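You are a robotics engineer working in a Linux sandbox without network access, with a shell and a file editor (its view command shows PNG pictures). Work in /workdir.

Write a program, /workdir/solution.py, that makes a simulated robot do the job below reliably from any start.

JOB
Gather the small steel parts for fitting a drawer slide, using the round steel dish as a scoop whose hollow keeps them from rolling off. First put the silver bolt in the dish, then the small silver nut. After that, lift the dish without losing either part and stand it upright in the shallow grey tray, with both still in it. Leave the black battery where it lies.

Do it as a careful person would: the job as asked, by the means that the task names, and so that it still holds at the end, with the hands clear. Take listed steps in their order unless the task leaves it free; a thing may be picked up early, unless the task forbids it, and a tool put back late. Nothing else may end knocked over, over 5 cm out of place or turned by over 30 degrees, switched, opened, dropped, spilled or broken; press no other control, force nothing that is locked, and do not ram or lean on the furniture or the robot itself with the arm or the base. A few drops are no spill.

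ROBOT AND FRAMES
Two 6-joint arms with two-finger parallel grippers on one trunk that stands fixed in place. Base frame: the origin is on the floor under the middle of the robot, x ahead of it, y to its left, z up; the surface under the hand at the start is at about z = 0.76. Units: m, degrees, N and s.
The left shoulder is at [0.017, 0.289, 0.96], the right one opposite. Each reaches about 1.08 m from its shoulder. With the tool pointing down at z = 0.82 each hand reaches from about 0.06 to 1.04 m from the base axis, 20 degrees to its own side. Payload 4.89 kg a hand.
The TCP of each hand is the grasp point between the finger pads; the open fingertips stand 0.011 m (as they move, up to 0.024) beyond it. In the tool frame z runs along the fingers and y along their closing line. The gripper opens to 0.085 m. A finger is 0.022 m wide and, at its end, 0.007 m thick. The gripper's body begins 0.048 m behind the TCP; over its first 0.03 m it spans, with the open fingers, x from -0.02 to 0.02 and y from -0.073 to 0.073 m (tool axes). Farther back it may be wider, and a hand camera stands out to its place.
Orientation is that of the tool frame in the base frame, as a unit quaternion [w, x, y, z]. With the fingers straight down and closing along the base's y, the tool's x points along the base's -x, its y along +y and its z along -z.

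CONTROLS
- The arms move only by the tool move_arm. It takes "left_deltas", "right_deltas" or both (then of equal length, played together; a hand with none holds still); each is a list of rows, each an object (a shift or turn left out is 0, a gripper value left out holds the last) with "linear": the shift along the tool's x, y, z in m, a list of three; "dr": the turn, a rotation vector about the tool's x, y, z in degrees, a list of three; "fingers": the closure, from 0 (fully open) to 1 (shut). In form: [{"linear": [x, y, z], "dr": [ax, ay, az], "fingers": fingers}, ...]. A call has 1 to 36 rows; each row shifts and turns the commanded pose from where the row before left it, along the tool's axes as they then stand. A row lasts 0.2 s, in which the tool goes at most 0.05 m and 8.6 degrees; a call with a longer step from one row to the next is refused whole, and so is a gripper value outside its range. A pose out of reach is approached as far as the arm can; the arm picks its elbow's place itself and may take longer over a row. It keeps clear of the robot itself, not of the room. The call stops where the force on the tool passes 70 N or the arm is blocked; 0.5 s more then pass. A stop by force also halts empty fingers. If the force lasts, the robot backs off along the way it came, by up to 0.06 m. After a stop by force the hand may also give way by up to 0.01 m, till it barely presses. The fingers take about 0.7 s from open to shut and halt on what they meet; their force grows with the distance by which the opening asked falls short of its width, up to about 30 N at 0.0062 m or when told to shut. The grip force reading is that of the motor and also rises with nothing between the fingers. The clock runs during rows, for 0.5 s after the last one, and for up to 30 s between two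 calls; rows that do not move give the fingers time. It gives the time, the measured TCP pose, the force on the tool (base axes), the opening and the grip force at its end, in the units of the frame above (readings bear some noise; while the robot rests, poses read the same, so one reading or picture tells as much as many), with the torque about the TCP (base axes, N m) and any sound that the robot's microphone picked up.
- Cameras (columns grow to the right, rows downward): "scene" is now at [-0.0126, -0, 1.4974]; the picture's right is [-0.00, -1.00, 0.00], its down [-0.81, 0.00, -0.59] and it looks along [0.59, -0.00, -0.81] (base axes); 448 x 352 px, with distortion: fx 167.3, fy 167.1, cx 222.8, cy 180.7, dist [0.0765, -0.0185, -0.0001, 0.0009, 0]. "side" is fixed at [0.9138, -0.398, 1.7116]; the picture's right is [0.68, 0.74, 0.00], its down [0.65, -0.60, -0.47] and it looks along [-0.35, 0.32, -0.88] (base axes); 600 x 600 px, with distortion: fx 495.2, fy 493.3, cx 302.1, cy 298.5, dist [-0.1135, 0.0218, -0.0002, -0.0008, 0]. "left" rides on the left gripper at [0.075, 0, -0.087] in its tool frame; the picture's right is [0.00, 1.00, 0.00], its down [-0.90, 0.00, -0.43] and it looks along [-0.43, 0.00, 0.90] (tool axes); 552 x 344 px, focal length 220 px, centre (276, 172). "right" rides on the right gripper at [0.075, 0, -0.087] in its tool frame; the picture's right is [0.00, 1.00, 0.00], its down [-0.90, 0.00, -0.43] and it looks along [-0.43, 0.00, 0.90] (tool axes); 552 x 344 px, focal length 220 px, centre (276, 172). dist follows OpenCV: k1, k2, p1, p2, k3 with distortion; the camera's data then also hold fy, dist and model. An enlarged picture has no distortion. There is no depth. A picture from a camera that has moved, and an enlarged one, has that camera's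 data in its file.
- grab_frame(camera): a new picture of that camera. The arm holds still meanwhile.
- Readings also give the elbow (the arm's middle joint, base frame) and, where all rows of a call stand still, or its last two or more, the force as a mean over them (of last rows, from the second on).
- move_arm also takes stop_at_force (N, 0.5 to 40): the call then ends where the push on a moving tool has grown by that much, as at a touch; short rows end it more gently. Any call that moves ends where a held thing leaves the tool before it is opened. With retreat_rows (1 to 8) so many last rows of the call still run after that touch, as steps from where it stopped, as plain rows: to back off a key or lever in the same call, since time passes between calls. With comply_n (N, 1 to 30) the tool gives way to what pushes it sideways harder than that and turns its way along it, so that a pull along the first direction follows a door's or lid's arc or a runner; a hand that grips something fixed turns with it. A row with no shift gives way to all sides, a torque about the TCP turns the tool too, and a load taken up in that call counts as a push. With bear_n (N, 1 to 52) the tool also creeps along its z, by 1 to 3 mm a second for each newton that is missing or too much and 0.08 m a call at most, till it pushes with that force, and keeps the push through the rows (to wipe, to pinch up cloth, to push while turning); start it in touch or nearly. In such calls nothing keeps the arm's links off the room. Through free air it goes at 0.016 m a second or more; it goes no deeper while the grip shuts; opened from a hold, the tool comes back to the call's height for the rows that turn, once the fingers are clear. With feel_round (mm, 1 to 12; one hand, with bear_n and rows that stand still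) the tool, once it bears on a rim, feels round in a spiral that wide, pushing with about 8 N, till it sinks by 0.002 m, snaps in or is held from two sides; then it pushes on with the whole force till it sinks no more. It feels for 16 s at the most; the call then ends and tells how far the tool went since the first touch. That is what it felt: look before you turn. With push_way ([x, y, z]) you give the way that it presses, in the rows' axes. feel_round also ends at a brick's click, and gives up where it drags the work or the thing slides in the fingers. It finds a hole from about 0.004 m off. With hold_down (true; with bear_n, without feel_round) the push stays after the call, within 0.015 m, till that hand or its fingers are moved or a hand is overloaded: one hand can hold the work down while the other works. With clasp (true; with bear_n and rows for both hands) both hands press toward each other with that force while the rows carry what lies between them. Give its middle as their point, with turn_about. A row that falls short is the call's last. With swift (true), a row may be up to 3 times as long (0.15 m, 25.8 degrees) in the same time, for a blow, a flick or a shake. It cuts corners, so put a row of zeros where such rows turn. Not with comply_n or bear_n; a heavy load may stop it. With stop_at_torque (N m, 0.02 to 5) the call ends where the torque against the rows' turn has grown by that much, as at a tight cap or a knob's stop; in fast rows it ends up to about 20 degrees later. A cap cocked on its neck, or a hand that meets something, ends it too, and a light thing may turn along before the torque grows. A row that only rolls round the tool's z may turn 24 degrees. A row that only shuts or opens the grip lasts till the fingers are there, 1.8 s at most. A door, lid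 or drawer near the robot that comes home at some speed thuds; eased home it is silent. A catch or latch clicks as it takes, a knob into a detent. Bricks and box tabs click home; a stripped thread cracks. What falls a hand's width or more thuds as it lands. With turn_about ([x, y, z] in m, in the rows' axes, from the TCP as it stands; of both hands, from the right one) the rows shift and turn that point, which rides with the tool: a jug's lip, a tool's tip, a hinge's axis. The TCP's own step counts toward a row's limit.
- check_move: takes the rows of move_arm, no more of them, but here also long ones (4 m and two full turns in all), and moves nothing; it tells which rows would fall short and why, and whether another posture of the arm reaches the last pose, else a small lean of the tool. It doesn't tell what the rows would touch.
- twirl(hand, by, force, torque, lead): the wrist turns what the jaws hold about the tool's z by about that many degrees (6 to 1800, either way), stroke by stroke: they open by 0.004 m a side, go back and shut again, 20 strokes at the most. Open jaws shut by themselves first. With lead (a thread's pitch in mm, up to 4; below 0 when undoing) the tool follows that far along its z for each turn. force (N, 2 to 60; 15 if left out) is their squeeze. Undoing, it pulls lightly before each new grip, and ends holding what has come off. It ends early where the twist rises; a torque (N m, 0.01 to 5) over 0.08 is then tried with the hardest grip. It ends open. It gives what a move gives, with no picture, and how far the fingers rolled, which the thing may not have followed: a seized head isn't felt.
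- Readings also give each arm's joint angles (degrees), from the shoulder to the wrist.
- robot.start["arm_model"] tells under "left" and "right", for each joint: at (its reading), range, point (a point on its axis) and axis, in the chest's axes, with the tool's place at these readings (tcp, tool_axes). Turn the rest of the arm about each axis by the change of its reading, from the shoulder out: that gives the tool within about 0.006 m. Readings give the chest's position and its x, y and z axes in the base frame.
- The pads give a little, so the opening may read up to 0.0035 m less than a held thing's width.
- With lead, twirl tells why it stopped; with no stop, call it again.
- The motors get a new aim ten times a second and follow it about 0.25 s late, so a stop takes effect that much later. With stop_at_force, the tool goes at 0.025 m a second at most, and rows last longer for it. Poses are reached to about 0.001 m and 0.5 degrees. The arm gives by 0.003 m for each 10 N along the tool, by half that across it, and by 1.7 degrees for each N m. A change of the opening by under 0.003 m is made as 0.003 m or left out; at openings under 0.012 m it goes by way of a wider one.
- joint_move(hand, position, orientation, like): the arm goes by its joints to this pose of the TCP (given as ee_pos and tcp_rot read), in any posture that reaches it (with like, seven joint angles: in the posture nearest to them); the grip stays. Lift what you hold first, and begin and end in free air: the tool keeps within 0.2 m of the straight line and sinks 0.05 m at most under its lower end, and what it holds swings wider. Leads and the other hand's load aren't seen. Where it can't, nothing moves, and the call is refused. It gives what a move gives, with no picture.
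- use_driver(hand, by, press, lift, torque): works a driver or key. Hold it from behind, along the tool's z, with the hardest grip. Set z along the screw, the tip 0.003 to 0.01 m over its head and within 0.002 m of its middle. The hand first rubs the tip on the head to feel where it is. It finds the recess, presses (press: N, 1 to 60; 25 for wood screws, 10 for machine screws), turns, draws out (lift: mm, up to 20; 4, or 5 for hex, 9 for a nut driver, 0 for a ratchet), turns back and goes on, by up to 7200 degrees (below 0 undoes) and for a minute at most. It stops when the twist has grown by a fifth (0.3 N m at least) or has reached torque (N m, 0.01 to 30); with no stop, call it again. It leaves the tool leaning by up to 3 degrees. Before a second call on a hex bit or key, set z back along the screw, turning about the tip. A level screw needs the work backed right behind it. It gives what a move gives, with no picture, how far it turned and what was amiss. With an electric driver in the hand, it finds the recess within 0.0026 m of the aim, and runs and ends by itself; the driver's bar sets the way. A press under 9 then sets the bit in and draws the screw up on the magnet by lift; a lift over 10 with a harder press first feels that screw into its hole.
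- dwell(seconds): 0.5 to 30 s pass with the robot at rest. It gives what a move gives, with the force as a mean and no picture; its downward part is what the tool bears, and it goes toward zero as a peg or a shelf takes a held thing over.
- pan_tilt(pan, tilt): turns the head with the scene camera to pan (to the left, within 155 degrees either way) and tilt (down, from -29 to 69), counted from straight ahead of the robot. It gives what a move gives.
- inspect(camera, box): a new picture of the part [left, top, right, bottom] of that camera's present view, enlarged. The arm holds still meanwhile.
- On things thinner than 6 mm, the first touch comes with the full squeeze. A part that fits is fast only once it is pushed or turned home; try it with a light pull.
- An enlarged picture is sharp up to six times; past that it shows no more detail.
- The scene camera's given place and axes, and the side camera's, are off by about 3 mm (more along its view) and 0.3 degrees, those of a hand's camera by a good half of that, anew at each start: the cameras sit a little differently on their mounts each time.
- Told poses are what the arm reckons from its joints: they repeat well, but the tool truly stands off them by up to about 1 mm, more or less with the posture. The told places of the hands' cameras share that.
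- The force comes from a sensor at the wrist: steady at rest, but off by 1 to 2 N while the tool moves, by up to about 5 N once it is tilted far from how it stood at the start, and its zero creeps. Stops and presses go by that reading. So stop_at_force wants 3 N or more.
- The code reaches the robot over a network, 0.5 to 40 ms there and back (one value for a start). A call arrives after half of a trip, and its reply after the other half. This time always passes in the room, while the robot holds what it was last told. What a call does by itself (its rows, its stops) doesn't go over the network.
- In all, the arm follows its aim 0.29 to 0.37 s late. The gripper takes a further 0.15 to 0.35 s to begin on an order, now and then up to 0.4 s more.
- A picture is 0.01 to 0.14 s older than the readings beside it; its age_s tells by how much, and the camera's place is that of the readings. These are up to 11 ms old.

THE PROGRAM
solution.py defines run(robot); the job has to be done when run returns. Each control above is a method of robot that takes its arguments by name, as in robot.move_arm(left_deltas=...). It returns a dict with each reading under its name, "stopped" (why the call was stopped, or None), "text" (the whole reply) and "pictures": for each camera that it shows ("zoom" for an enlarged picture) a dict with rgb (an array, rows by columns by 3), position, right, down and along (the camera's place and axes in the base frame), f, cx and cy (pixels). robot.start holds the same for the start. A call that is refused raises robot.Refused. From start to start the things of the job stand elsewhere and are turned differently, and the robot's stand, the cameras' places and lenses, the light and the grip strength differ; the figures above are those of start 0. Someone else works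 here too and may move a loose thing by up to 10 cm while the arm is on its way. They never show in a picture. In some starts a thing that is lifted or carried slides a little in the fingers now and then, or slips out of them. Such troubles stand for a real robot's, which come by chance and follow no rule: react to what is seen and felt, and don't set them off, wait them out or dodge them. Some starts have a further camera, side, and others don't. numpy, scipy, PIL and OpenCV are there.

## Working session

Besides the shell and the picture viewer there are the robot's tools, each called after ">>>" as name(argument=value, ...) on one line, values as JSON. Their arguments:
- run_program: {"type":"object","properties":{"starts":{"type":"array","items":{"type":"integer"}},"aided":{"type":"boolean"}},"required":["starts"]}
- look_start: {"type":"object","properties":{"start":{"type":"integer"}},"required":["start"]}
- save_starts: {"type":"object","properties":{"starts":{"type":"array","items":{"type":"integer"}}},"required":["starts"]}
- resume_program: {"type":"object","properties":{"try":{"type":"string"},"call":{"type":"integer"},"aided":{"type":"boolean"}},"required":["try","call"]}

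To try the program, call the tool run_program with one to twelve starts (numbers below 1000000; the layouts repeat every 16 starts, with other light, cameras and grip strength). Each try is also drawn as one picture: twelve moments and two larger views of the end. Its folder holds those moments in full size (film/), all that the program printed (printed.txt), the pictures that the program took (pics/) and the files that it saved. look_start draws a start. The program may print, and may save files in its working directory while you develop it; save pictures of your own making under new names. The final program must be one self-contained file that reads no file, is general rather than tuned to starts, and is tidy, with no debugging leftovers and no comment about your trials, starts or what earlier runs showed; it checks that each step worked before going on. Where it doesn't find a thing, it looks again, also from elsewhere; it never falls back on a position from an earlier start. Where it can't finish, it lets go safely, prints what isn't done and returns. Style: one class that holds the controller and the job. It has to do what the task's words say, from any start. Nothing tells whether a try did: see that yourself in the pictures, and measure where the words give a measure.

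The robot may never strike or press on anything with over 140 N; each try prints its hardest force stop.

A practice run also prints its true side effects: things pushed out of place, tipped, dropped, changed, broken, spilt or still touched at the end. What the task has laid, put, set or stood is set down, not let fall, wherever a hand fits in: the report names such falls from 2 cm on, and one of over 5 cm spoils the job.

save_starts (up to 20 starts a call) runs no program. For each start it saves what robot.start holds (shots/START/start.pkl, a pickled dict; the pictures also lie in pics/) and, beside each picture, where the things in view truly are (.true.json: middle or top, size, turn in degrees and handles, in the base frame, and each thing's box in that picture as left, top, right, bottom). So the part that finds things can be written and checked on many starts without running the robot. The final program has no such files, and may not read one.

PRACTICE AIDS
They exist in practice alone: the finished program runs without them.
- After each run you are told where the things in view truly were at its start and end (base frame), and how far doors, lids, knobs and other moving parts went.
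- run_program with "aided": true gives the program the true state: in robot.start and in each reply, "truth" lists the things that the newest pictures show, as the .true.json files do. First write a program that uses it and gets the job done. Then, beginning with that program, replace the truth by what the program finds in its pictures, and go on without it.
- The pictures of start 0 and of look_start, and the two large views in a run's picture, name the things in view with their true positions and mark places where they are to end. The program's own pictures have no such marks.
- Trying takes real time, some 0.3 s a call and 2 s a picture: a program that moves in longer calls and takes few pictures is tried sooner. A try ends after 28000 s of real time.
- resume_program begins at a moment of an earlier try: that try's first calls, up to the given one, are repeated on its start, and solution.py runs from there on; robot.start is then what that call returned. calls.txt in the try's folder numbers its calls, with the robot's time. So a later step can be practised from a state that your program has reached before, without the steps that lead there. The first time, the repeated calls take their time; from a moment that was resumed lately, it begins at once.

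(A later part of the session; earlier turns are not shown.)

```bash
            self.set_opening(opening)
        return self.held is not None

    def holds(self):
        """Whether the thing is still in the fingers. If not, it is to be looked for under the hand."""
        if self.held and self.now[self.hand + "_width"] < 0.0015:
            self.things[self.held].update(at=self.place_of(self.pose()), level=BENCH)
            self.held = None
            self.withdraw()
        return self.held is not None

    def release(self, opening=None):
        self.set_opening(opening or max(0.016, self.now[self.hand + "_width"] + 0.008))
        self.held = None
        self.withdraw()

    def withdraw(self):
        """Draw the fingers back along themselves, up to the travelling height."""
        pose = self.pose()
        axis = self.axes_of(pose)[:, 2]
        pose[:3] += axis * max(0, TRAVEL - pose[2]) / axis[2]
        self.move(pose, speed=0.1)

    def let_go(self):
        """Set down whatever is still held, where the hand stands."""
        if self.held:
            self.move(self.raised(self.pose(), BENCH + TIP - 0.005), speed=0.02, touch=4)
            self.release(0.03)

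    # ------------------------------------------------------------------ looking

    def snap(self):
        return self.call("grab_frame", camera=self.hand)["pictures"][self.hand]

    def zoom(self, picture, at, half, level=BENCH):
        """An enlarged picture round a place; half is half a square's side, or complex for an oblong."""
        pixels = self.corners_in(picture, at, half, level)
        size = np.array(picture["rgb"].shape[1::-1])
        first, last = np.clip(pixels.min(0), 0, size - 20), np.clip(pixels.max(0), 20, size)
        box = [int(value) for value in (*first, *np.maximum(last, first + 20))]
        return self.call("inspect", camera=self.hand, box=box)["pictures"]["zoom"]

    def corners_in(self, picture, at, half, level=BENCH):
        half = half if isinstance(half, complex) else complex(half, half)
        corners = at + np.array([half, -half, half.conjugate(), -half.conjugate()])
        points = np.column_stack([corners.real, corners.imag, np.full(4, level)])
        seen = (points - picture["position"]) @ self.projection(picture).T
        return seen[:, :2] / np.maximum(seen[:, 2:], 0.01)

    def view(self, at, height, yaw=0):
        """A picture of a place from above; None if no hand gets there."""
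        plan = self.plan_view(at, height, yaw)
        if plan is None:
            return None
        self.take(plan[0])
        self.travel(plan[1], opening=FULL_OPENING)
        return self.snap()

    def look_at(self, name, yaw=0):
        """Find the dish or the tray afresh, from above. Gives the picture."""
        for _ in range(4):
            thing = self.things[name]
            picture = self.view(thing["at"], 0.28 if name == "dish" else 0.40, yaw)
            if picture is None or not self.note(picture, name, thing["at"], 0.15, thing["level"]):
                self.search([name], thing["at"])
            elif abs(self.things[name]["at"] - thing["at"]) < 0.025:
                return picture
        raise RuntimeError(f"the {name} could not be made out")

    def search(self, names, around, also=()):
        """Go over the bench patch by patch, nearest first, and once more from other places if need be."""
        missing = [*names, *also]
        half = 0.085 + 0.135j
        for height, offset in ((0.38, 0), (0.30, 0.065 + 0.11j)):
            patches = [complex(x, y) - offset for x in np.arange(0.36, 1.05, 0.13) for y in np.arange(-0.55, 0.7, 0.22)]
            patches = [at for at in patches if not self.wall or self.off_wall(at) > -0.08]
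            patches.sort(key=lambda at: abs(at - around))
            while patches and missing:
                picture = self.view(patches[0], height)
                shown = [patches[0]] + [at for at in patches[1:] if picture and self.shows(picture, at, half)]
                patches = [at for at in patches if at not in shown]
                if picture is None:
                    continue
                missing = [name for name in missing if name not in LARGE or not self.note(picture, name)]
                for at in shown:
                    small = [name for name in missing if name not in LARGE]
                    patch = self.zoom(picture, at, half) if small else None
                    missing = [name for name in missing if name not in small or not self.spot(picture, patch, name)]
            missing = [name for name in missing if name in names]
            if not missing:
                return
        raise RuntimeError(f"the {' and the '.join(missing)} could not be found")

    def shows(self, picture, at, half):
        """Whether a patch lies in the part of the picture that is free and seen steeply enough."""
        pixels = self.corners_in(picture, at, half)
        return (abs(pixels[:, 0] - picture["cx"]) < 180).all() and (abs(pixels[:, 1] - CLEAR_ROWS / 2) < 110).all()

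    def spot(self, picture, patch, name):
        """Whether one of the likeliest places in a patch proves, enlarged, to be this small thing."""
        return any(score > 0.7 * self.shapes[name]["least"] and self.confirm(picture, name, at)
                   for score, at, _ in self.match(patch, name, count=3))

    def confirm(self, picture, name, at):
        return self.note(self.zoom(picture, at, 0.045), name, at, 0.03)

    def note(self, picture, name, near=None, reach=None, level=BENCH, least=None):
        """Note where a thing is, if the picture shows it well enough."""
        for score, at, yaw in self.match(picture, name, near, reach, level):
            if score > (least or self.shapes[name]["least"]):
                self.things[name] = {"at": at, "yaw": yaw, "level": level}
                return True
        return False

    # ------------------------------------------------------------------ picture analysis

    @staticmethod
    def make_shapes():
        """Each thing's edges as seen from above: points, their doubled normals (weighted), and its outline."""
        def line(start, end, weight=1.0):
            count = int(abs(end - start) / 0.0005) + 1
            points = start + (end - start) * (np.arange(count) + 0.5) / count
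            return np.array([points, np.full(count, -weight * ((end - start) / abs(end - start)) ** 2)])

        def polygon(corners, weight=1.0):
            return np.hstack([line(start, end, weight) for start, end in zip(corners, np.roll(corners, -1))])

        def oblong(x, y, weight=1.0):
            return polygon(x * np.array([1, -1, -1, 1]) + 1j * y * np.array([1, 1, -1, -1]), weight)

        def ring(radius, weight=1.0):
            normals = np.exp(1j * np.arange(0, 2 * np.pi, 0.0005 / radius))
            return np.array([radius * normals, weight * normals ** 2])

        def shape(edges, outline, height, grid, period, turns, least):
            points, normals = np.hstack(edges)
            return {"points": points, "normals": normals / abs(normals).sum(), "outline": outline[0][::4],
                    "height": height, "grid": grid, "period": period, "turns": turns, "least": least}

        hexagon = polygon(0.0096 * np.exp(1j * np.pi / 3 * np.arange(6)))
        thread = [line(x - 0.0045j, x + 0.0045j) for x in np.arange(-0.0245, 0.025, 0.001)]
        bolt = np.hstack([oblong(0.032, 0.005)] + [oblong(0.003, 0.01) + [[x], [0]] for x in (-0.029, 0.029)])
        cell = [line(-0.025 + 1j * y, 0.025 + 1j * y) for y in (-0.007, 0.007)]
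        bands = [line(x - 0.005j, x + 0.005j, 3) for x in (-0.024, 0.013, 0.024)]
        return {
            "nut": shape([ring(0.0042, 2), hexagon], hexagon, 0.007, 0.0005, 60, 4, 0.56),
            "bolt": shape(thread, bolt, 0.010, 0.0012, 180, 30, 0.48),
            "battery": shape(cell + bands, oblong(0.026, 0.007), 0.008, 0.001, 360, 60, 0.57),
            "dish": shape([ring(0.0645), ring(0.060)], ring(0.065), RIM_HEIGHT, 0.0012, 360, 1, 0.36),
            "tray": shape([oblong(0.1, 0.12), oblong(*TRAY_HALF, 0.5)], oblong(0.1, 0.12), 0.018, 0.0025, 180, 72, 0.5),
        }

    @staticmethod
    def projection(picture):
        lens = np.array([[picture["f"], 0, picture["cx"] - 0.5], [0, picture["f"], picture["cy"] - 0.5], [0, 0, 1]])
        return lens @ np.array([picture["right"], picture["down"], picture["along"]])

    def plan_image(self, picture, first, last, grid, height):
        """The picture's log brightness redrawn on a level plane (columns along x), and where it is valid."""
        x, y, z = picture["position"]
        warp = self.projection(picture) @ [[grid, 0, first.real - x], [0, grid, first.imag - y], [0, 0, height - z]]
        size = (int((last - first).real / grid) + 1, int((last - first).imag / grid) + 1)
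        image = np.log(np.asarray(picture["rgb"], np.float32) + 10)
        shrink = grid * picture["f"] / (z - height)
        if shrink > 1.2:
            image = cv2.GaussianBlur(image, (0, 0), 0.4 * shrink)
        plan = cv2.warpPerspective(image, warp, size, flags=cv2.INTER_CUBIC | cv2.WARP_INVERSE_MAP,
                                   borderMode=cv2.BORDER_REPLICATE)
        valid = cv2.warpPerspective(np.ones(image.shape[:2], np.float32), warp, size,
                                    flags=cv2.INTER_NEAREST | cv2.WARP_INVERSE_MAP)
        return plan, cv2.erode(valid, np.ones((5, 5), np.uint8))

    @staticmethod
    def edge_field(image, valid, smooth, floor, window):
        """Doubled direction of the gradient; its length nears 1 where an edge stands out from its surroundings."""
        image = np.atleast_3d(image)
        gradient = np.atleast_3d(cv2.Scharr(image, cv2.CV_32F, 1, 0) + 1j * cv2.Scharr(image, cv2.CV_32F, 0, 1)) / 32
        doubled = ndimage.gaussian_filter((gradient ** 2).sum(2), smooth)
        power = ndimage.gaussian_filter((abs(gradient) ** 2).sum(2), smooth)
        usual = cv2.blur(np.log(power + 1e-6) * valid, (window, window)) / (cv2.blur(valid, (window, window)) + 1e-3)
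        return valid * doubled / (power + floor * np.exp(usual))

    def field_for(self, picture, name, first, last, height):
        grid = self.shapes[name]["grid"]
        if name != "bolt":
            plan, valid = self.plan_image(picture, first, last, grid, height)
            return self.edge_field(cv2.GaussianBlur(plan, (0, 0), 0.5), valid, 0, 6, 61)
        # A thread shows fine ridges across the shank and, seen coarsely, streaks along it.
        plan, valid = self.plan_image(picture, first, last, grid / 3, height)
        grey = plan.mean(2)
        ridges = self.edge_field(grey - cv2.GaussianBlur(grey, (0, 0), 1.2), valid, 1.5, 1.5, 151)
        streaks = self.edge_field(cv2.GaussianBlur(grey, (0, 0), 2), valid, 2, 3, 151)
        return ndimage.gaussian_filter(ridges - 0.5 * streaks, 1)[::3, ::3]

    def match(self, picture, name, near=None, reach=None, level=BENCH, count=1):
        """The likeliest places of a thing in a picture, best first, each as (score, place, yaw)."""
        shape = self.shapes[name]
        grid, height, radius = shape["grid"], level + shape["height"], abs(shape["points"]).max()
        rows, columns = picture["rgb"].shape[:2]
        rays = np.linalg.solve(self.projection(picture), [[0, columns, 0, columns], [0, 0, rows, rows], [1] * 4]).T
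        ground = picture["position"][:2] + rays[:, :2] * (height - picture["position"][2]) / np.minimum(rays[:, 2:], -0.3)
        low, high = np.maximum(ground.min(0), [0.2, -0.8]), np.minimum(ground.max(0), [1.2, 0.8])
        if near is not None:
            low = np.maximum(low, np.array([near.real, near.imag]) - reach - radius)
            high = np.minimum(high, np.array([near.real, near.imag]) + reach + radius)
        if (high - low).min() < radius:
            return []
        first = complex(*low)
        field = self.field_for(picture, name, first, complex(*high), height)
        scores, angles = self.correlate(field, shape)
        if near is not None:
            row, column = np.indices(scores.shape)
            scores[abs(first + grid * (column + 1j * row) - near) > reach] = -1

        def misfit(guess):
            turn = np.exp(1j * guess[2] * grid / radius)
            points = shape["points"] * turn / grid + complex(guess[0], guess[1])
            edges = ndimage.map_coordinates(field, [points.imag, points.real], order=1)
            return -(edges * np.conj(shape["normals"] * turn ** 2)).real.sum()

        found = []
        for _ in range(count):
            row, column = np.unravel_index(scores.argmax(), scores.shape)
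            guess = np.array([column, row, angles[row, column] * radius / grid])
            fit = optimize.minimize(misfit, guess, method="Nelder-Mead", options={
                "initial_simplex": guess + np.eye(4, 3, -1), "xatol": 0.1, "fatol": 1e-3})
            found.append((-fit.fun, first + grid * complex(*fit.x[:2]), np.degrees(fit.x[2] * grid / radius)))
            cv2.circle(scores, (int(column), int(row)), int(1.6 * radius / grid), -1, -1)
        return sorted(found, key=lambda match: -match[0])

    @staticmethod
    def correlate(field, shape):
        """For each cell of an edge field: the shape's best score there, and its angle for that."""
        points = shape["points"] / shape["grid"]
        size = [fft.next_fast_len(length + int(abs(points).max()) + 2) for length in field.shape]
        spectrum = fft.fft2(ndimage.gaussian_filter(field, 0.8), size)
        scores, angles = np.full(field.shape, -1, np.float32), np.zeros(field.shape)
        for angle in np.radians(np.linspace(0, shape["period"], shape["turns"], endpoint=False)):
            turned = np.round(points * np.exp(1j * angle))
            kernel = np.zeros(size, np.complex64)
            np.add.at(kernel, (turned.imag.astype(int) % size[0], turned.real.astype(int) % size[1]),
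                      shape["normals"] * np.exp(2j * angle))
            score = fft.ifft2(spectrum * np.conj(fft.fft2(kernel))).real[:field.shape[0], :field.shape[1]]
            angles[score > scores] = angle
            scores = np.maximum(scores, score).astype(np.float32)
        return scores, angles

    def find_wall(self, picture):
        """The foot of the wall on the right: the nearest long straight edge with a darker far side."""
        grid, first = 0.002, complex(picture["position"][0] - 0.08, -0.85)
        plan, valid = self.plan_image(picture, first, first + 0.34 + 0.35j, grid, BENCH)
        rise = np.gradient(cv2.GaussianBlur(plan.mean(2), (0, 0), 1), axis=0) * valid
        row, column = np.indices(rise.shape)
        slopes = np.linspace(-0.25, 0.25, 41)
        profiles = np.array([np.percentile(ndimage.map_coordinates(rise, [row + slope * column, column], order=1),
                                           30, axis=1) for slope in slopes])
        best = profiles.max(1).argmax()
        edges = np.flatnonzero(profiles[best] > 0.02)
        if not len(edges):
            return None
        return first + 1j * grid * (edges[-1] - 1), np.exp(1j * (np.arctan(slopes[best]) + np.pi / 2))


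def run(robot):
    Job(robot).run()
E
cat > dev/debug.py <<'E'


# ---- development wrapper
import traceback, time as _time
_log = open('log.txt', 'w')
def L(*a):
    print(*a, file=_log, flush=True)
def _f(v):
    if isinstance(v, (complex, np.complexfloating)): return '(%.4f,%.4f)' % (v.real, v.imag)
    if isinstance(v, (float, np.floating)): return '%.3f' % v
    if isinstance(v, np.ndarray): return '[' + ' '.join(('%.4f' if i < 3 else '%.0f') % x for i, x in enumerate(v.ravel()[:8])) + ']'
    if isinstance(v, dict): return 'pic#%s' % v.get('n') if 'rgb' in v else '{' + ','.join(f'{k}:{_f(x)}' for k, x in v.items()) + '}'
    if isinstance(v, (list, tuple)): return '(' + ', '.join(_f(x) for x in v) + ')'
    return str(v)
_depth = [0]; _n = [0]; _truth = {}
def _wrap(name, enter=False):
    f = getattr(Job, name)
    def g(self, *a, **k):
        if enter: L('  ' * _depth[0] + '>', name, _f(a), _f(k) if k else '', 't=%.1f' % self.now['t']); _depth[0] += 1
        try: r = f(self, *a, **k)
        finally:
            if enter: _depth[0] -= 1
        if not enter: L('  ' * _depth[0] + name, _f(a), _f(k) if k else '', '->', _f(r)[:170])
        elif r is not None: L('  ' * _depth[0] + '<', name, _f(r))
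        return r
    setattr(Job, name, g)
for _name in dir(Job):
    if _name in ('survey', 'look_into_dish', 'pick', 'bring_over_dish', 'lay_in_dish', 'carry_dish', 'dish_stands_in_tray', 'search', 'look_at', 'let_go', 'grip_dish', 'stand_dish'): _wrap(_name, True)
    if _name in ('match', 'find_wall', 'plan_dish_carry', 'fit_rim', 'detour'): _wrap(_name)
_call = Job.call
def _call2(self, control, **k):
    r = _call(self, control, **k); _n[0] += 1
    for p in r.get('pictures', {}).values(): p['n'] = _n[0]
    if control == 'move_arm':
        h = self.hand; rows = k[h + '_deltas']
        snd = [l for l in r['text'].split('\n') if 'sound' in l.lower() or 'thud' in l.lower() or 'heard' in l.lower()]
        L('  ' * _depth[0] + '#%d t=%.1f' % (_n[0], r['t']), h[0], len(rows), 'rows', _f(self.pose()), 'w', r[h + '_width'], 'F', r[h + '_force'], (r['stopped'] or '')[:75], *snd)
    for t in r.get('truth', []):
        if 'centre' in t and 'tilt' in t:
            v = (t['centre'], t['yaw'], t['tilt'])
            if _truth.get(t['name']) != v: L('  ' * _depth[0] + '   TRUE', t['name'], *v)
            _truth[t['name']] = v
    return r
Job.call = _call2
def run(robot):
    t0 = _time.process_time()
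    Job(robot).run()
    L('cpu', _time.process_time() - t0)
E
cat > dev/mk.sh <<'E'
#!/bin/sh
cd /workdir; cat dev/main.py dev/debug.py $@ > solution.py; python3 -m py_compile solution.py
E
chmod +x dev/mk.sh; dev/mk.sh; python3 - <<'E'
import sys,pickle,types,time; sys.path.insert(0,'/workdir/dev')
import numpy as np, main
r=types.SimpleNamespace(start=pickle.load(open('/workdir/shots/0/start.pkl','rb')))
j=main.Job(r)
print(j.pose('right'))
p,a,t,R=j.chain('right',np.array([16.6, 24.3, 0.0, 120.8, 145.0, 90.2, 16.8])); print(t,R.round(2),p[3])
for pose in ([0.631,-0.49,0.784,5,0,0],[0.891,-0.113,0.88,0,0,0],[0.92,-0.139,0.893,0,0,0],main.PARK['right']):
    t0=time.time(); b=j.links('right',np.array(pose)); print(None if b is None else b.round(3)[:3],time.time()-t0)
q=j.tip_pose(0.5+0j,0.76,90,10,0); print(q,j.axes_of(q)[:,2]); q=j.tip_pose(0.5+0j,0.76,0,0,10); print(j.axes_of(q)[:,2])
q=j.rim_pose(0.5+0j,0.76,(0,1)); print(q,j.axes_of(q)[:,2])
from data import load
for s in range(100,108):
    D=load(f'007_start{s}'); print(j.find_wall(D[2]['pic'][0]),j.find_wall(D[3]['pic'][0]),D[-1]['truth'].get('old tape strip',{}).get('centre',[0,0])[1]-0.162)
E
```

```text
[ 0.4722 -0.4065  1.0561  0.      0.      0.    ]
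[ 0.49981682 -0.14979757  0.78344408] [[-1.  0. -0.]
 [ 0.  1. -0.]
 [ 0. -0. -1.]] [ 0.22551132 -0.36327102  1.34718359]
[[ 0.26  -0.487  1.329  0.07 ]
 [ 0.493 -0.574  1.026  0.07 ]
 [ 0.537 -0.455  1.026  0.06 ]] 0.0010094642639160156
[[ 0.435 -0.336  1.142  0.07 ]
 [ 0.818 -0.258  1.122  0.07 ]
 [ 0.793 -0.133  1.122  0.06 ]] 0.0008375644683837891
None 0.004057645797729492
[[-0.143 -0.36   1.328  0.07 ]
 [ 0.231 -0.458  1.392  0.07 ]
 [ 0.263 -0.335  1.392  0.06 ]] 0.0004069805145263672
[ 5.00000000e-01 -3.29931538e-03  7.85621477e-01  9.00000000e+01
  1.00000000e+01 -6.12323400e-16] [ 1.06328842e-17  1.73648178e-01 -9.84807753e-01]
[ 0.          0.17364818 -0.98480775]
[  0.5          0.05993708   0.80531798   0.         -23.
   0.        ] [ 0.         -0.39073113 -0.92050485]
(np.complex128(0.3807-0.69j), np.complex128(6.123233995736766e-17+1j)) (np.complex128(0.7010000000000001-0.692j), np.complex128(6.123233995736766e-17+1j)) -0.6970000000000001
(np.complex128(0.37889999999999996-0.59j), np.complex128(6.123233995736766e-17+1j)) (np.complex128(0.6987-0.59j), np.complex128(6.123233995736766e-17+1j)) -0.597
(np.complex128(0.38039999999999996-0.588j), np.complex128(6.123233995736766e-17+1j)) (np.complex128(0.6993-0.59j), np.complex128(6.123233995736766e-17+1j)) -0.597
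(np.complex128(0.37939999999999996-0.634j), np.complex128(6.123233995736766e-17+1j)) (np.complex128(0.6985-0.638j), np.complex128(6.123233995736766e-17+1j)) -0.647
(np.complex128(0.3795-0.638j), np.complex128(6.123233995736766e-17+1j)) (np.complex128(0.7010000000000001-0.64j), np.complex128(6.123233995736766e-17+1j)) -0.647
(np.complex128(0.38079999999999997-0.69j), np.complex128(6.123233995736766e-17+1j)) (np.complex128(0.7001000000000001-0.69j), np.complex128(6.123233995736766e-17+1j)) -0.6970000000000001
(np.complex128(0.3795-0.638j), np.complex128(6.123233995736766e-17+1j)) (np.complex128(0.6979000000000001-0.64j), np.complex128(6.123233995736766e-17+1j)) -0.647
(np.complex128(0.38079999999999997-0.692j), np.complex128(6.123233995736766e-17+1j)) (np.complex128(0.7018000000000001-0.702j), np.complex128(6.123233995736766e-17+1j)) -0.6970000000000001
```

```bash
cd /workdir && cat dev/main.py
```

```text
"""Put the bolt and then the nut in the steel dish, and stand the dish in the tray.

Things are found by matching their outlines to hand-camera pictures that are redrawn as plan views.
Places on the bench are complex numbers x + iy. A pose is (x, y, z, yaw, lean about x, lean about y),
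in m and degrees; with all three angles at zero the fingers point down and close along the base's y.
"""
from itertools import product

import cv2
import numpy as np
from scipy import fft, ndimage, optimize
from scipy.spatial.transform import Rotation

BENCH = 0.76            # height of the bench top
FLOOR = 0.004           # height of the dish's floor over what it stands on
RIM_HEIGHT = 0.049
RIM_RADIUS = 0.0615     # to the middle of the dish's wall
WALL_LEAN = 23.0        # of the dish's wall, outward
TRAY_HALF = (0.094, 0.114)
TRAY_FLOOR = 0.003
TRAY_HEIGHT = 0.022

FULL_OPENING = 0.085
TIP = 0.024             # nearly shut fingertips stand this far beyond the TCP
TRAVEL = BENCH + 0.12   # TCP height at which an empty hand passes over everything
CAMERA = np.array([0.075, 0.0, -0.087])
CLEAR_ROWS = 200        # rows of a hand's picture that the fingers leave free
CLEAR_AIM = 7.0         # angle between the tool's axis and the middle of those rows
DOWN = np.diag([-1.0, 1.0, -1.0])
PARK = {"left": (0.36, 0.60, 1.12, 0, 0, 0), "right": (0.36, -0.36, 1.15, 0, 0, 0)}
OTHER = {"left": "right", "right": "left"}

PARTS = ("bolt", "nut")
LARGE = ("dish", "tray")
HELD_WIDTH = {"bolt": (0.006, 0.012), "nut": (0.006, 0.020), "dish": (0.002, 0.011)}


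class Job:
    """The controller of both arms and their cameras, and the steps of the job."""

    def __init__(self, robot):
        self.robot = robot
        self.now = dict(robot.start)
        self.arms = {hand: {key: np.array(value, float) for key, value in model.items()}
                     for hand, model in robot.start["arm_model"].items()}
        self.shapes = self.make_shapes()
        self.things = {}        # name: at, yaw and level (the height of what it lies on)
        self.wall = None        # the side wall's foot: a place on it and its normal toward the bench
        self.hand = "right"
        self.parked = set()
        self.held = None
        self.in_dish = set()

    # ------------------------------------------------------------------ the job

    def run(self):
        """Work until the pictures show the job done; each round begins with a look into the dish."""
        try:
            self.survey()
            for _ in range(14):
                self.look_into_dish()
                missing = [part for part in PARTS if part not in self.in_dish]
                if missing:
                    self.put_in_dish(missing[0])
                elif not self.dish_stands_in_tray():
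                    self.carry_dish()
                else:
                    print("Done: the dish stands in the tray with the bolt and the nut in it.")
                    break
            else:
                raise RuntimeError("too many attempts failed")
        except (RuntimeError, self.robot.Refused) as trouble:
            left = [f"the {part} in the dish" for part in PARTS if part not in self.in_dish]
            print(f"Not done: {', '.join(left + ['the dish in the tray'])} ({trouble}).")
        try:
            self.let_go()
            self.park(self.hand)
        except (RuntimeError, self.robot.Refused) as trouble:
            print(f"The hand could not be withdrawn ({trouble}).")

    def survey(self):
        self.take("right")
        self.travel((0.62, -0.30, 1.10, 0, 0, 0), opening=FULL_OPENING)
        self.wall = self.find_wall(self.snap())
        self.search(["dish", "tray", "bolt", "nut"], 0.6 - 0.2j, also=["battery"])

    def look_into_dish(self):
        """Find the dish afresh and note which parts lie in it."""
        expected, self.in_dish = self.in_dish, set()
        for yaw in (0, 60, -60):
            picture = self.look_at("dish", yaw)
            dish = self.things["dish"]
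            level = dish["level"] + FLOOR
            close = self.zoom(picture, dish["at"], 0.055, level)
            for part in PARTS:
                if self.note(close, part, dish["at"], 0.045, level):
                    self.in_dish.add(part)
            if expected <= self.in_dish:
                return

    def put_in_dish(self, part):
        if self.pick(part) and self.bring_over_dish(part):
            self.in_dish.add(part)

    def pick(self, part):
        """Take a part off the bench. False if it isn't in the fingers afterwards."""
        opening = 0.032
        for height in (TRAVEL, BENCH + TIP + 0.028):
            for _ in range(4):
                hand, grasp = self.plan_grasp(part, opening)
                self.take(hand)
                seen = self.things[part]["at"]
                self.travel(self.raised(grasp, height), opening=opening)
                if not self.confirm(self.snap(), part, seen):
                    self.search([part], seen)
                elif abs(self.things[part]["at"] - seen) < 0.008:
                    break
            else:
                return False
        hand, grasp = self.plan_grasp(part, opening, hands=[self.hand])
        self.move(self.raised(grasp, grasp[2] + 0.021))
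        self.move(self.raised(grasp, grasp[2] + 0.008), speed=0.05, touch=4)
        self.move(self.raised(grasp, grasp[2] - 0.006), speed=0.012, touch=4)
        if abs(self.pose()[2] - grasp[2]) > 0.005:
            return False
        self.move(self.raised(self.pose(), self.pose()[2] + 0.0015))
        return self.grip(part, opening)

    def bring_over_dish(self, part):
        """Carry the held part just over the rim, lower it till it touches the dish's floor, and let go."""
        start = self.place_of(self.pose())
        for _ in range(4):
            dish = self.things["dish"]
            spot = self.plan_spot(part, self.hand)
            over = dish["level"] + RIM_HEIGHT + TIP + 0.012
            if not self.carry(self.raised(spot, over), keep_off=0.07, speed=0.12):
                return False
            if not self.note(self.snap(), "dish", dish["at"], 0.12, dish["level"]):
                self.search(["dish"], dish["at"])
            elif abs(self.things["dish"]["at"] - dish["at"]) < 0.005:
                self.move(self.raised(spot, spot[2] + 0.018), speed=0.06)
                self.move(self.raised(spot, spot[2] - 0.006), speed=0.015, touch=3)
                if not self.holds():
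                    return False
                if self.pose()[2] < spot[2] + 0.015:
                    self.release()
                    self.things[part] = {"at": self.place_of(spot), "yaw": spot[3], "level": dish["level"] + FLOOR}
                    return True
        raise RuntimeError(f"the {part} could not be set down in the dish")

    def carry_dish(self):
        """Take the dish by its wall, carry it level just over the tray's edge, and set it down inside."""
        opening = 0.026
        self.look_at("tray")
        for _ in range(4):
            hand, side, end_side = self.plan_dish_carry()
            dish = self.things["dish"]
            self.take(hand)
            self.travel(self.rim_pose(dish["at"], dish["level"], side, back=0.05), opening=opening)
            if not self.note(self.snap(), "dish", dish["at"], 0.12, dish["level"]):
                return
            if abs(self.things["dish"]["at"] - dish["at"]) < 0.003:
                break
        else:
            return
        dish = self.things["dish"]
        grasp = self.rim_pose(dish["at"], dish["level"], side)
        if self.move(grasp, speed=0.02, touch=4) or not self.grip("dish", opening):
            self.withdraw()
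            return
        for _ in range(3):
            tray = self.things["tray"]
            goal = self.rim_pose(tray["at"], BENCH + TRAY_FLOOR, end_side)
            over = self.raised(goal, goal[2] + TRAY_HEIGHT + 0.010)
            if not self.carry(over, keep_off=0.15, speed=0.10):
                return
            self.note(self.snap(), "tray", tray["at"], 0.12, BENCH, least=0.3)
            if abs(self.things["tray"]["at"] - tray["at"]) > 0.015:
                continue
            self.move(self.raised(goal, goal[2] - 0.005), speed=0.015, touch=4)
            if not self.holds():
                return
            if self.pose()[2] < goal[2] + 0.012:
                self.release(opening)
                self.things["dish"] = {"at": tray["at"], "yaw": 0, "level": BENCH + TRAY_FLOOR}
                return
        raise RuntimeError("the dish could not be set down in the tray")

    def dish_stands_in_tray(self):
        if abs(self.things["dish"]["at"] - self.things["tray"]["at"]) > 0.1:
            return False
        self.look_at("tray")
        dish, tray = self.things["dish"], self.things["tray"]
        off = (dish["at"] - tray["at"]) / self.unit(tray["yaw"])
        return abs(off.real) < TRAY_HALF[0] - 0.055 and abs(off.imag) < TRAY_HALF[1] - 0.055

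    # ------------------------------------------------------------------ planning

    def plan_grasp(self, part, opening, hands=None):
        """The hand and the pose that take a part with the most room for the fingers."""
        thing = self.things[part]
        for hand in hands or self.hands_for(thing["at"], self.things["dish"]["at"]):
            options = []
            turns, shifts = ((0, 180), (0, -0.008, 0.008)) if part == "bolt" else (range(0, 360, 60), (0,))
            for turn, shift, pitch, roll in product(turns, shifts, (0, -10, 10, -20, 20), (0, -7, 7)):
                yaw = self.wrap(thing["yaw"] + turn)
                at = thing["at"] + shift * self.unit(thing["yaw"])
                pose = self.tip_pose(at, thing["level"], yaw, pitch, roll)
                cost = (6000 * max(0, 0.008 - self.room(part, at, yaw, opening)) + 500 * abs(shift)
                        + abs(pitch) + 3 * abs(roll) + 0.02 * abs(yaw) + 0.02 * abs(yaw - self.pose(hand)[3]))
                options.append((cost, pose))
            for _, pose in sorted(options, key=lambda option: option[0]):
                if self.reaches(hand, pose, self.raised(pose, TRAVEL)):
                    return hand, pose
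        raise RuntimeError(f"the {part} is out of reach")

    def plan_spot(self, part, hand):
        """The pose that lays the held part on the dish's floor, leaving room for the other part."""
        dish = self.things["dish"]
        now = self.pose(hand)[3]
        options = []
        for turn, pitch in product(range(-165, 180, 15), (0, -10, 10, -20, 20)):
            yaw = self.wrap(now + turn)
            for aside in (-0.007, 0.007) if part == "bolt" else (0.012, -0.012, 0.016, -0.016, 0.02, -0.02):
                at = dish["at"] + aside * self.unit(yaw) * (1j if part == "bolt" else 1)
                cost = (6000 * max(0, 0.006 - self.room(part, at, yaw, 0.026)) + 300 * abs(aside)
                        + abs(pitch) + 0.03 * abs(yaw - now) + 0.02 * abs(yaw))
                options.append((cost, self.tip_pose(at, dish["level"] + FLOOR, yaw, pitch, 0)))
        for _, pose in sorted(options, key=lambda option: option[0]):
            if self.reaches(hand, pose, self.raised(pose, TRAVEL)):
                return pose
        raise RuntimeError("the dish is out of reach")

    def plan_dish_carry(self):
        """The hand that carries the dish, and its yaw and side of the rim at the dish and at the tray."""
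        dish, tray = self.things["dish"], self.things["tray"]
        for hand in self.hands_for(dish["at"], tray["at"]):
            options = []
            for sign, yaw, end_yaw in product((1, -1), range(-120, 121, 15), range(-120, 121, 15)):
                outer = dish["at"] + 0.075j * sign * self.unit(yaw)
                ends = (dish["at"] + 0.15j * sign * self.unit(yaw), tray["at"] + 0.15j * sign * self.unit(end_yaw))
                span = [abs(end - self.base_of(hand)) for end in ends]
                cost = (6000 * max(0, 0.015 - self.room("dish", outer, yaw, 0.01))
                        + sum(500 * (reach - 0.6) ** 2 for reach in span)
                        + 0.1 * abs(yaw - end_yaw) + 0.03 * (abs(yaw) + abs(end_yaw)))
                options.append((cost, (yaw, sign), (end_yaw, sign)))
            for _, side, end_side in sorted(options)[:200]:
                if self.reaches(hand, self.rim_pose(dish["at"], BENCH, side, back=0.05),
                                self.rim_pose(dish["at"], BENCH, side),
                                self.rim_pose(tray["at"], BENCH + 0.04, end_side)):
                    return hand, side, end_side
        raise RuntimeError("no hand reaches both the dish and the tray")

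    def plan_view(self, at, height, yaw):
        """The hand and the pose from which a place is seen most nearly from above; None if there is none."""
        hands = [self.hand] if self.held else [self.hand, OTHER[self.hand]]
        options = []
        for hand, turn, pitch, roll in product(hands, (0, -40, 40), (0, 12, 24), (0, -12, 12, -24, 24)):
            pose = self.tip_pose(0, 0, yaw + turn, pitch, roll)
            axes = self.axes_of(pose)
            ray = axes @ [-np.sin(np.radians(CLEAR_AIM)), 0, np.cos(np.radians(CLEAR_AIM))]
            pose[:3] = np.array([at.real, at.imag, BENCH]) - height * ray - axes @ CAMERA
            options.append((pitch + abs(roll) + 0.7 * abs(turn) + 20 * (hand != self.hand), hand, pose))
        for _, hand, pose in sorted(options, key=lambda option: option[0]):
            if self.reaches(hand, pose):
                return hand, pose
        return None

    def hands_for(self, *places):
        return sorted(OTHER, key=lambda hand: max(abs(at - self.base_of(hand)) for at in places))

    def room(self, target, at, yaw, opening):
        """Gap between fingers that stand at this place and the things other than the target."""
        gap = 1.0
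        for name, thing in self.things.items():
            if name != target:
                outline = thing["at"] + self.shapes[name]["outline"] * self.unit(thing["yaw"])
                local = (outline - at) / self.unit(yaw)
                half = (0.018, opening / 2 + 0.022) if name == "dish" else (0.011, opening / 2 + 0.008)
                gap = min(gap, np.maximum(abs(local.real) - half[0], abs(local.imag) - half[1]).min())
        return gap

    def detour(self, start, goal, keep_off):
        """A place to pass so that a load isn't carried over the battery; None if the straight way will do."""
        if "battery" not in self.things or abs(goal - start) < 0.05:
            return None
        ahead = (goal - start) / abs(goal - start)
        local = (self.things["battery"]["at"] - start) / ahead
        if not 0 < local.real < abs(goal - start) or abs(local.imag) > keep_off - 0.02:
            return None
        passes = [start + (local + 1j * sign * keep_off) * ahead for sign in (1, -1)]
        return min(passes, key=lambda at: abs(at - start) + abs(goal - at) + 10 * max(0, 0.48 - at.real))
< truncated lines 294-479 >
...not, it is to be looked for under the hand."""
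        if self.held and self.now[self.hand + "_width"] < 0.0015:
            self.things[self.held].update(at=self.place_of(self.pose()), level=BENCH)
            self.held = None
            self.withdraw()
        return self.held is not None

    def release(self, opening=None):
        self.set_opening(opening or max(0.016, self.now[self.hand + "_width"] + 0.008))
        self.held = None
        self.withdraw()

    def withdraw(self):
        """Draw the fingers back along themselves, up to the travelling height."""
        pose = self.pose()
        axis = self.axes_of(pose)[:, 2]
        pose[:3] += axis * max(0, TRAVEL - pose[2]) / axis[2]
        self.move(pose, speed=0.1)

    def let_go(self):
        """Set down whatever is still held, where the hand stands."""
        if self.held:
            self.move(self.raised(self.pose(), BENCH + TIP - 0.005), speed=0.02, touch=4)
            self.release(0.03)

    # ------------------------------------------------------------------ looking

    def snap(self):
        return self.call("grab_frame", camera=self.hand)["pictures"][self.hand]

    def zoom(self, picture, at, half, level=BENCH):
        """An enlarged picture round a place; half is half a square's side, or complex for an oblong."""
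        pixels = self.corners_in(picture, at, half, level)
        size = np.array(picture["rgb"].shape[1::-1])
        first, last = np.clip(pixels.min(0), 0, size - 20), np.clip(pixels.max(0), 20, size)
        box = [int(value) for value in (*first, *np.maximum(last, first + 20))]
        return self.call("inspect", camera=self.hand, box=box)["pictures"]["zoom"]

    def corners_in(self, picture, at, half, level=BENCH):
        half = half if isinstance(half, complex) else complex(half, half)
        corners = at + np.array([half, -half, half.conjugate(), -half.conjugate()])
        points = np.column_stack([corners.real, corners.imag, np.full(4, level)])
        seen = (points - picture["position"]) @ self.projection(picture).T
        return seen[:, :2] / np.maximum(seen[:, 2:], 0.01)

    def view(self, at, height, yaw=0):
        """A picture of a place from above; None if no hand gets there."""
        plan = self.plan_view(at, height, yaw)
        if plan is None:
            return None
        self.take(plan[0])
        self.travel(plan[1], opening=FULL_OPENING)
        return self.snap()

    def look_at(self, name, yaw=0):
        """Find the dish or the tray afresh, from above. Gives the picture."""
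        for _ in range(4):
            thing = self.things[name]
            picture = self.view(thing["at"], 0.28 if name == "dish" else 0.40, yaw)
            if picture is None or not self.note(picture, name, thing["at"], 0.15, thing["level"]):
                self.search([name], thing["at"])
            elif abs(self.things[name]["at"] - thing["at"]) < 0.025:
                return picture
        raise RuntimeError(f"the {name} could not be made out")

    def search(self, names, around, also=()):
        """Go over the bench patch by patch, nearest first, and once more from other places if need be."""
        missing = [*names, *also]
        half = 0.085 + 0.135j
        for height, offset in ((0.38, 0), (0.30, 0.065 + 0.11j)):
            patches = [complex(x, y) - offset for x in np.arange(0.36, 1.05, 0.13) for y in np.arange(-0.55, 0.7, 0.22)]
            patches = [at for at in patches if not self.wall or self.off_wall(at) > -0.08]
            patches.sort(key=lambda at: abs(at - around))
            while patches and missing:
                picture = self.view(patches[0], height)
                shown = [patches[0]] + [at for at in patches[1:] if picture and self.shows(picture, at, half)]
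                patches = [at for at in patches if at not in shown]
                if picture is None:
                    continue
                missing = [name for name in missing if name not in LARGE or not self.note(picture, name)]
                for at in shown:
                    small = [name for name in missing if name not in LARGE]
                    patch = self.zoom(picture, at, half) if small else None
                    missing = [name for name in missing if name not in small or not self.spot(picture, patch, name)]
            missing = [name for name in missing if name in names]
            if not missing:
                return
        raise RuntimeError(f"the {' and the '.join(missing)} could not be found")

    def shows(self, picture, at, half):
        """Whether a patch lies in the part of the picture that is free and seen steeply enough."""
        pixels = self.corners_in(picture, at, half)
        return (abs(pixels[:, 0] - picture["cx"]) < 180).all() and (abs(pixels[:, 1] - CLEAR_ROWS / 2) < 110).all()

    def spot(self, picture, patch, name):
        """Whether one of the likeliest places in a patch proves, enlarged, to be this small thing."""
        return any(score > 0.7 * self.shapes[name]["least"] and self.confirm(picture, name, at)
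                   for score, at, _ in self.match(patch, name, count=3))

    def confirm(self, picture, name, at):
        return self.note(self.zoom(picture, at, 0.045), name, at, 0.03)

    def note(self, picture, name, near=None, reach=None, level=BENCH, least=None):
        """Note where a thing is, if the picture shows it well enough."""
        for score, at, yaw in self.match(picture, name, near, reach, level):
            if score > (least or self.shapes[name]["least"]):
                self.things[name] = {"at": at, "yaw": yaw, "level": level}
                return True
        return False

    # ------------------------------------------------------------------ picture analysis

    @staticmethod
    def make_shapes():
        """Each thing's edges as seen from above: points, their doubled normals (weighted), and its outline."""
        def line(start, end, weight=1.0):
            count = int(abs(end - start) / 0.0005) + 1
            points = start + (end - start) * (np.arange(count) + 0.5) / count
            return np.array([points, np.full(count, -weight * ((end - start) / abs(end - start)) ** 2)])

        def polygon(corners, weight=1.0):
            return np.hstack([line(start, end, weight) for start, end in zip(corners, np.roll(corners, -1))])

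        def oblong(x, y, weight=1.0):
            return polygon(x * np.array([1, -1, -1, 1]) + 1j * y * np.array([1, 1, -1, -1]), weight)

        def ring(radius, weight=1.0):
            normals = np.exp(1j * np.arange(0, 2 * np.pi, 0.0005 / radius))
            return np.array([radius * normals, weight * normals ** 2])

        def shape(edges, outline, height, grid, period, turns, least):
            points, normals = np.hstack(edges)
            return {"points": points, "normals": normals / abs(normals).sum(), "outline": outline[0][::4],
                    "height": height, "grid": grid, "period": period, "turns": turns, "least": least}

        hexagon = polygon(0.0096 * np.exp(1j * np.pi / 3 * np.arange(6)))
        thread = [line(x - 0.0045j, x + 0.0045j) for x in np.arange(-0.0245, 0.025, 0.001)]
        bolt = np.hstack([oblong(0.032, 0.005)] + [oblong(0.003, 0.01) + [[x], [0]] for x in (-0.029, 0.029)])
        cell = [line(-0.025 + 1j * y, 0.025 + 1j * y) for y in (-0.007, 0.007)]
        bands = [line(x - 0.005j, x + 0.005j, 3) for x in (-0.024, 0.013, 0.024)]
        return {
            "nut": shape([ring(0.0042, 2), hexagon], hexagon, 0.007, 0.0005, 60, 4, 0.56),
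            "bolt": shape(thread, bolt, 0.010, 0.0012, 180, 30, 0.48),
            "battery": shape(cell + bands, oblong(0.026, 0.007), 0.008, 0.001, 360, 60, 0.57),
            "dish": shape([ring(0.0645), ring(0.060)], ring(0.065), RIM_HEIGHT, 0.0012, 360, 1, 0.36),
            "tray": shape([oblong(0.1, 0.12), oblong(*TRAY_HALF, 0.5)], oblong(0.1, 0.12), 0.018, 0.0025, 180, 72, 0.5),
        }

    @staticmethod
    def projection(picture):
        lens = np.array([[picture["f"], 0, picture["cx"] - 0.5], [0, picture["f"], picture["cy"] - 0.5], [0, 0, 1]])
        return lens @ np.array([picture["right"], picture["down"], picture["along"]])

    def plan_image(self, picture, first, last, grid, height):
        """The picture's log brightness redrawn on a level plane (columns along x), and where it is valid."""
        x, y, z = picture["position"]
        warp = self.projection(picture) @ [[grid, 0, first.real - x], [0, grid, first.imag - y], [0, 0, height - z]]
        size = (int((last - first).real / grid) + 1, int((last - first).imag / grid) + 1)
        image = np.log(np.asarray(picture["rgb"], np.float32) + 10)
        shrink = grid * picture["f"] / (z - height)
        if shrink > 1.2:
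            image = cv2.GaussianBlur(image, (0, 0), 0.4 * shrink)
        plan = cv2.warpPerspective(image, warp, size, flags=cv2.INTER_CUBIC | cv2.WARP_INVERSE_MAP,
                                   borderMode=cv2.BORDER_REPLICATE)
        valid = cv2.warpPerspective(np.ones(image.shape[:2], np.float32), warp, size,
                                    flags=cv2.INTER_NEAREST | cv2.WARP_INVERSE_MAP)
        return plan, cv2.erode(valid, np.ones((5, 5), np.uint8))

    @staticmethod
    def edge_field(image, valid, smooth, floor, window):
        """Doubled direction of the gradient; its length nears 1 where an edge stands out from its surroundings."""
        image = np.atleast_3d(image)
        gradient = np.atleast_3d(cv2.Scharr(image, cv2.CV_32F, 1, 0) + 1j * cv2.Scharr(image, cv2.CV_32F, 0, 1)) / 32
        doubled = ndimage.gaussian_filter((gradient ** 2).sum(2), smooth)
        power = ndimage.gaussian_filter((abs(gradient) ** 2).sum(2), smooth)
        usual = cv2.blur(np.log(power + 1e-6) * valid, (window, window)) / (cv2.blur(valid, (window, window)) + 1e-3)
        return valid * doubled / (power + floor * np.exp(usual))

    def field_for(self, picture, name, first, last, height):
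        grid = self.shapes[name]["grid"]
        if name != "bolt":
            plan, valid = self.plan_image(picture, first, last, grid, height)
            return self.edge_field(cv2.GaussianBlur(plan, (0, 0), 0.5), valid, 0, 6, 61)
        # A thread shows fine ridges across the shank and, seen coarsely, streaks along it.
        plan, valid = self.plan_image(picture, first, last, grid / 3, height)
        grey = plan.mean(2)
        ridges = self.edge_field(grey - cv2.GaussianBlur(grey, (0, 0), 1.2), valid, 1.5, 1.5, 151)
        streaks = self.edge_field(cv2.GaussianBlur(grey, (0, 0), 2), valid, 2, 3, 151)
        return ndimage.gaussian_filter(ridges - 0.5 * streaks, 1)[::3, ::3]

    def match(self, picture, name, near=None, reach=None, level=BENCH, count=1):
        """The likeliest places of a thing in a picture, best first, each as (score, place, yaw)."""
        shape = self.shapes[name]
        grid, height, radius = shape["grid"], level + shape["height"], abs(shape["points"]).max()
        rows, columns = picture["rgb"].shape[:2]
        rays = np.linalg.solve(self.projection(picture), [[0, columns, 0, columns], [0, 0, rows, rows], [1] * 4]).T
        ground = picture["position"][:2] + rays[:, :2] * (height - picture["position"][2]) / np.minimum(rays[:, 2:], -0.3)
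        low, high = np.maximum(ground.min(0), [0.2, -0.8]), np.minimum(ground.max(0), [1.2, 0.8])
        if near is not None:
            low = np.maximum(low, np.array([near.real, near.imag]) - reach - radius)
            high = np.minimum(high, np.array([near.real, near.imag]) + reach + radius)
        if (high - low).min() < radius:
            return []
        first = complex(*low)
        field = self.field_for(picture, name, first, complex(*high), height)
        scores, angles = self.correlate(field, shape)
        if near is not None:
            row, column = np.indices(scores.shape)
            scores[abs(first + grid * (column + 1j * row) - near) > reach] = -1

        def misfit(guess):
            turn = np.exp(1j * guess[2] * grid / radius)
            points = shape["points"] * turn / grid + complex(guess[0], guess[1])
            edges = ndimage.map_coordinates(field, [points.imag, points.real], order=1)
            return -(edges * np.conj(shape["normals"] * turn ** 2)).real.sum()

        found = []
        for _ in range(count):
            row, column = np.unravel_index(scores.argmax(), scores.shape)
            guess = np.array([column, row, angles[row, column] * radius / grid])
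            fit = optimize.minimize(misfit, guess, method="Nelder-Mead", options={
                "initial_simplex": guess + np.eye(4, 3, -1), "xatol": 0.1, "fatol": 1e-3})
            found.append((-fit.fun, first + grid * complex(*fit.x[:2]), np.degrees(fit.x[2] * grid / radius)))
            cv2.circle(scores, (int(column), int(row)), int(1.6 * radius / grid), -1, -1)
        return sorted(found, key=lambda match: -match[0])

    @staticmethod
    def correlate(field, shape):
        """For each cell of an edge field: the shape's best score there, and its angle for that."""
        points = shape["points"] / shape["grid"]
        size = [fft.next_fast_len(length + int(abs(points).max()) + 2) for length in field.shape]
        spectrum = fft.fft2(ndimage.gaussian_filter(field, 0.8), size)
        scores, angles = np.full(field.shape, -1, np.float32), np.zeros(field.shape)
        for angle in np.radians(np.linspace(0, shape["period"], shape["turns"], endpoint=False)):
            turned = np.round(points * np.exp(1j * angle))
            kernel = np.zeros(size, np.complex64)
            np.add.at(kernel, (turned.imag.astype(int) % size[0], turned.real.astype(int) % size[1]),
                      shape["normals"] * np.exp(2j * angle))
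            score = fft.ifft2(spectrum * np.conj(fft.fft2(kernel))).real[:field.shape[0], :field.shape[1]]
            angles[score > scores] = angle
            scores = np.maximum(scores, score).astype(np.float32)
        return scores, angles

    def find_wall(self, picture):
        """The foot of the wall on the right: the nearest long straight edge with a darker far side."""
        grid, first = 0.002, complex(picture["position"][0] - 0.08, -0.85)
        plan, valid = self.plan_image(picture, first, first + 0.34 + 0.35j, grid, BENCH)
        rise = np.gradient(cv2.GaussianBlur(plan.mean(2), (0, 0), 1), axis=0) * valid
        row, column = np.indices(rise.shape)
        slopes = np.linspace(-0.25, 0.25, 41)
        profiles = np.array([np.percentile(ndimage.map_coordinates(rise, [row + slope * column, column], order=1),
                                           30, axis=1) for slope in slopes])
        best = profiles.max(1).argmax()
        edges = np.flatnonzero(profiles[best] > 0.02)
        if not len(edges):
            return None
        return first + 1j * grid * (edges[-1] - 1), np.exp(1j * (np.arctan(slopes[best]) + np.pi / 2))


def run(robot):
    Job(robot).run()
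```

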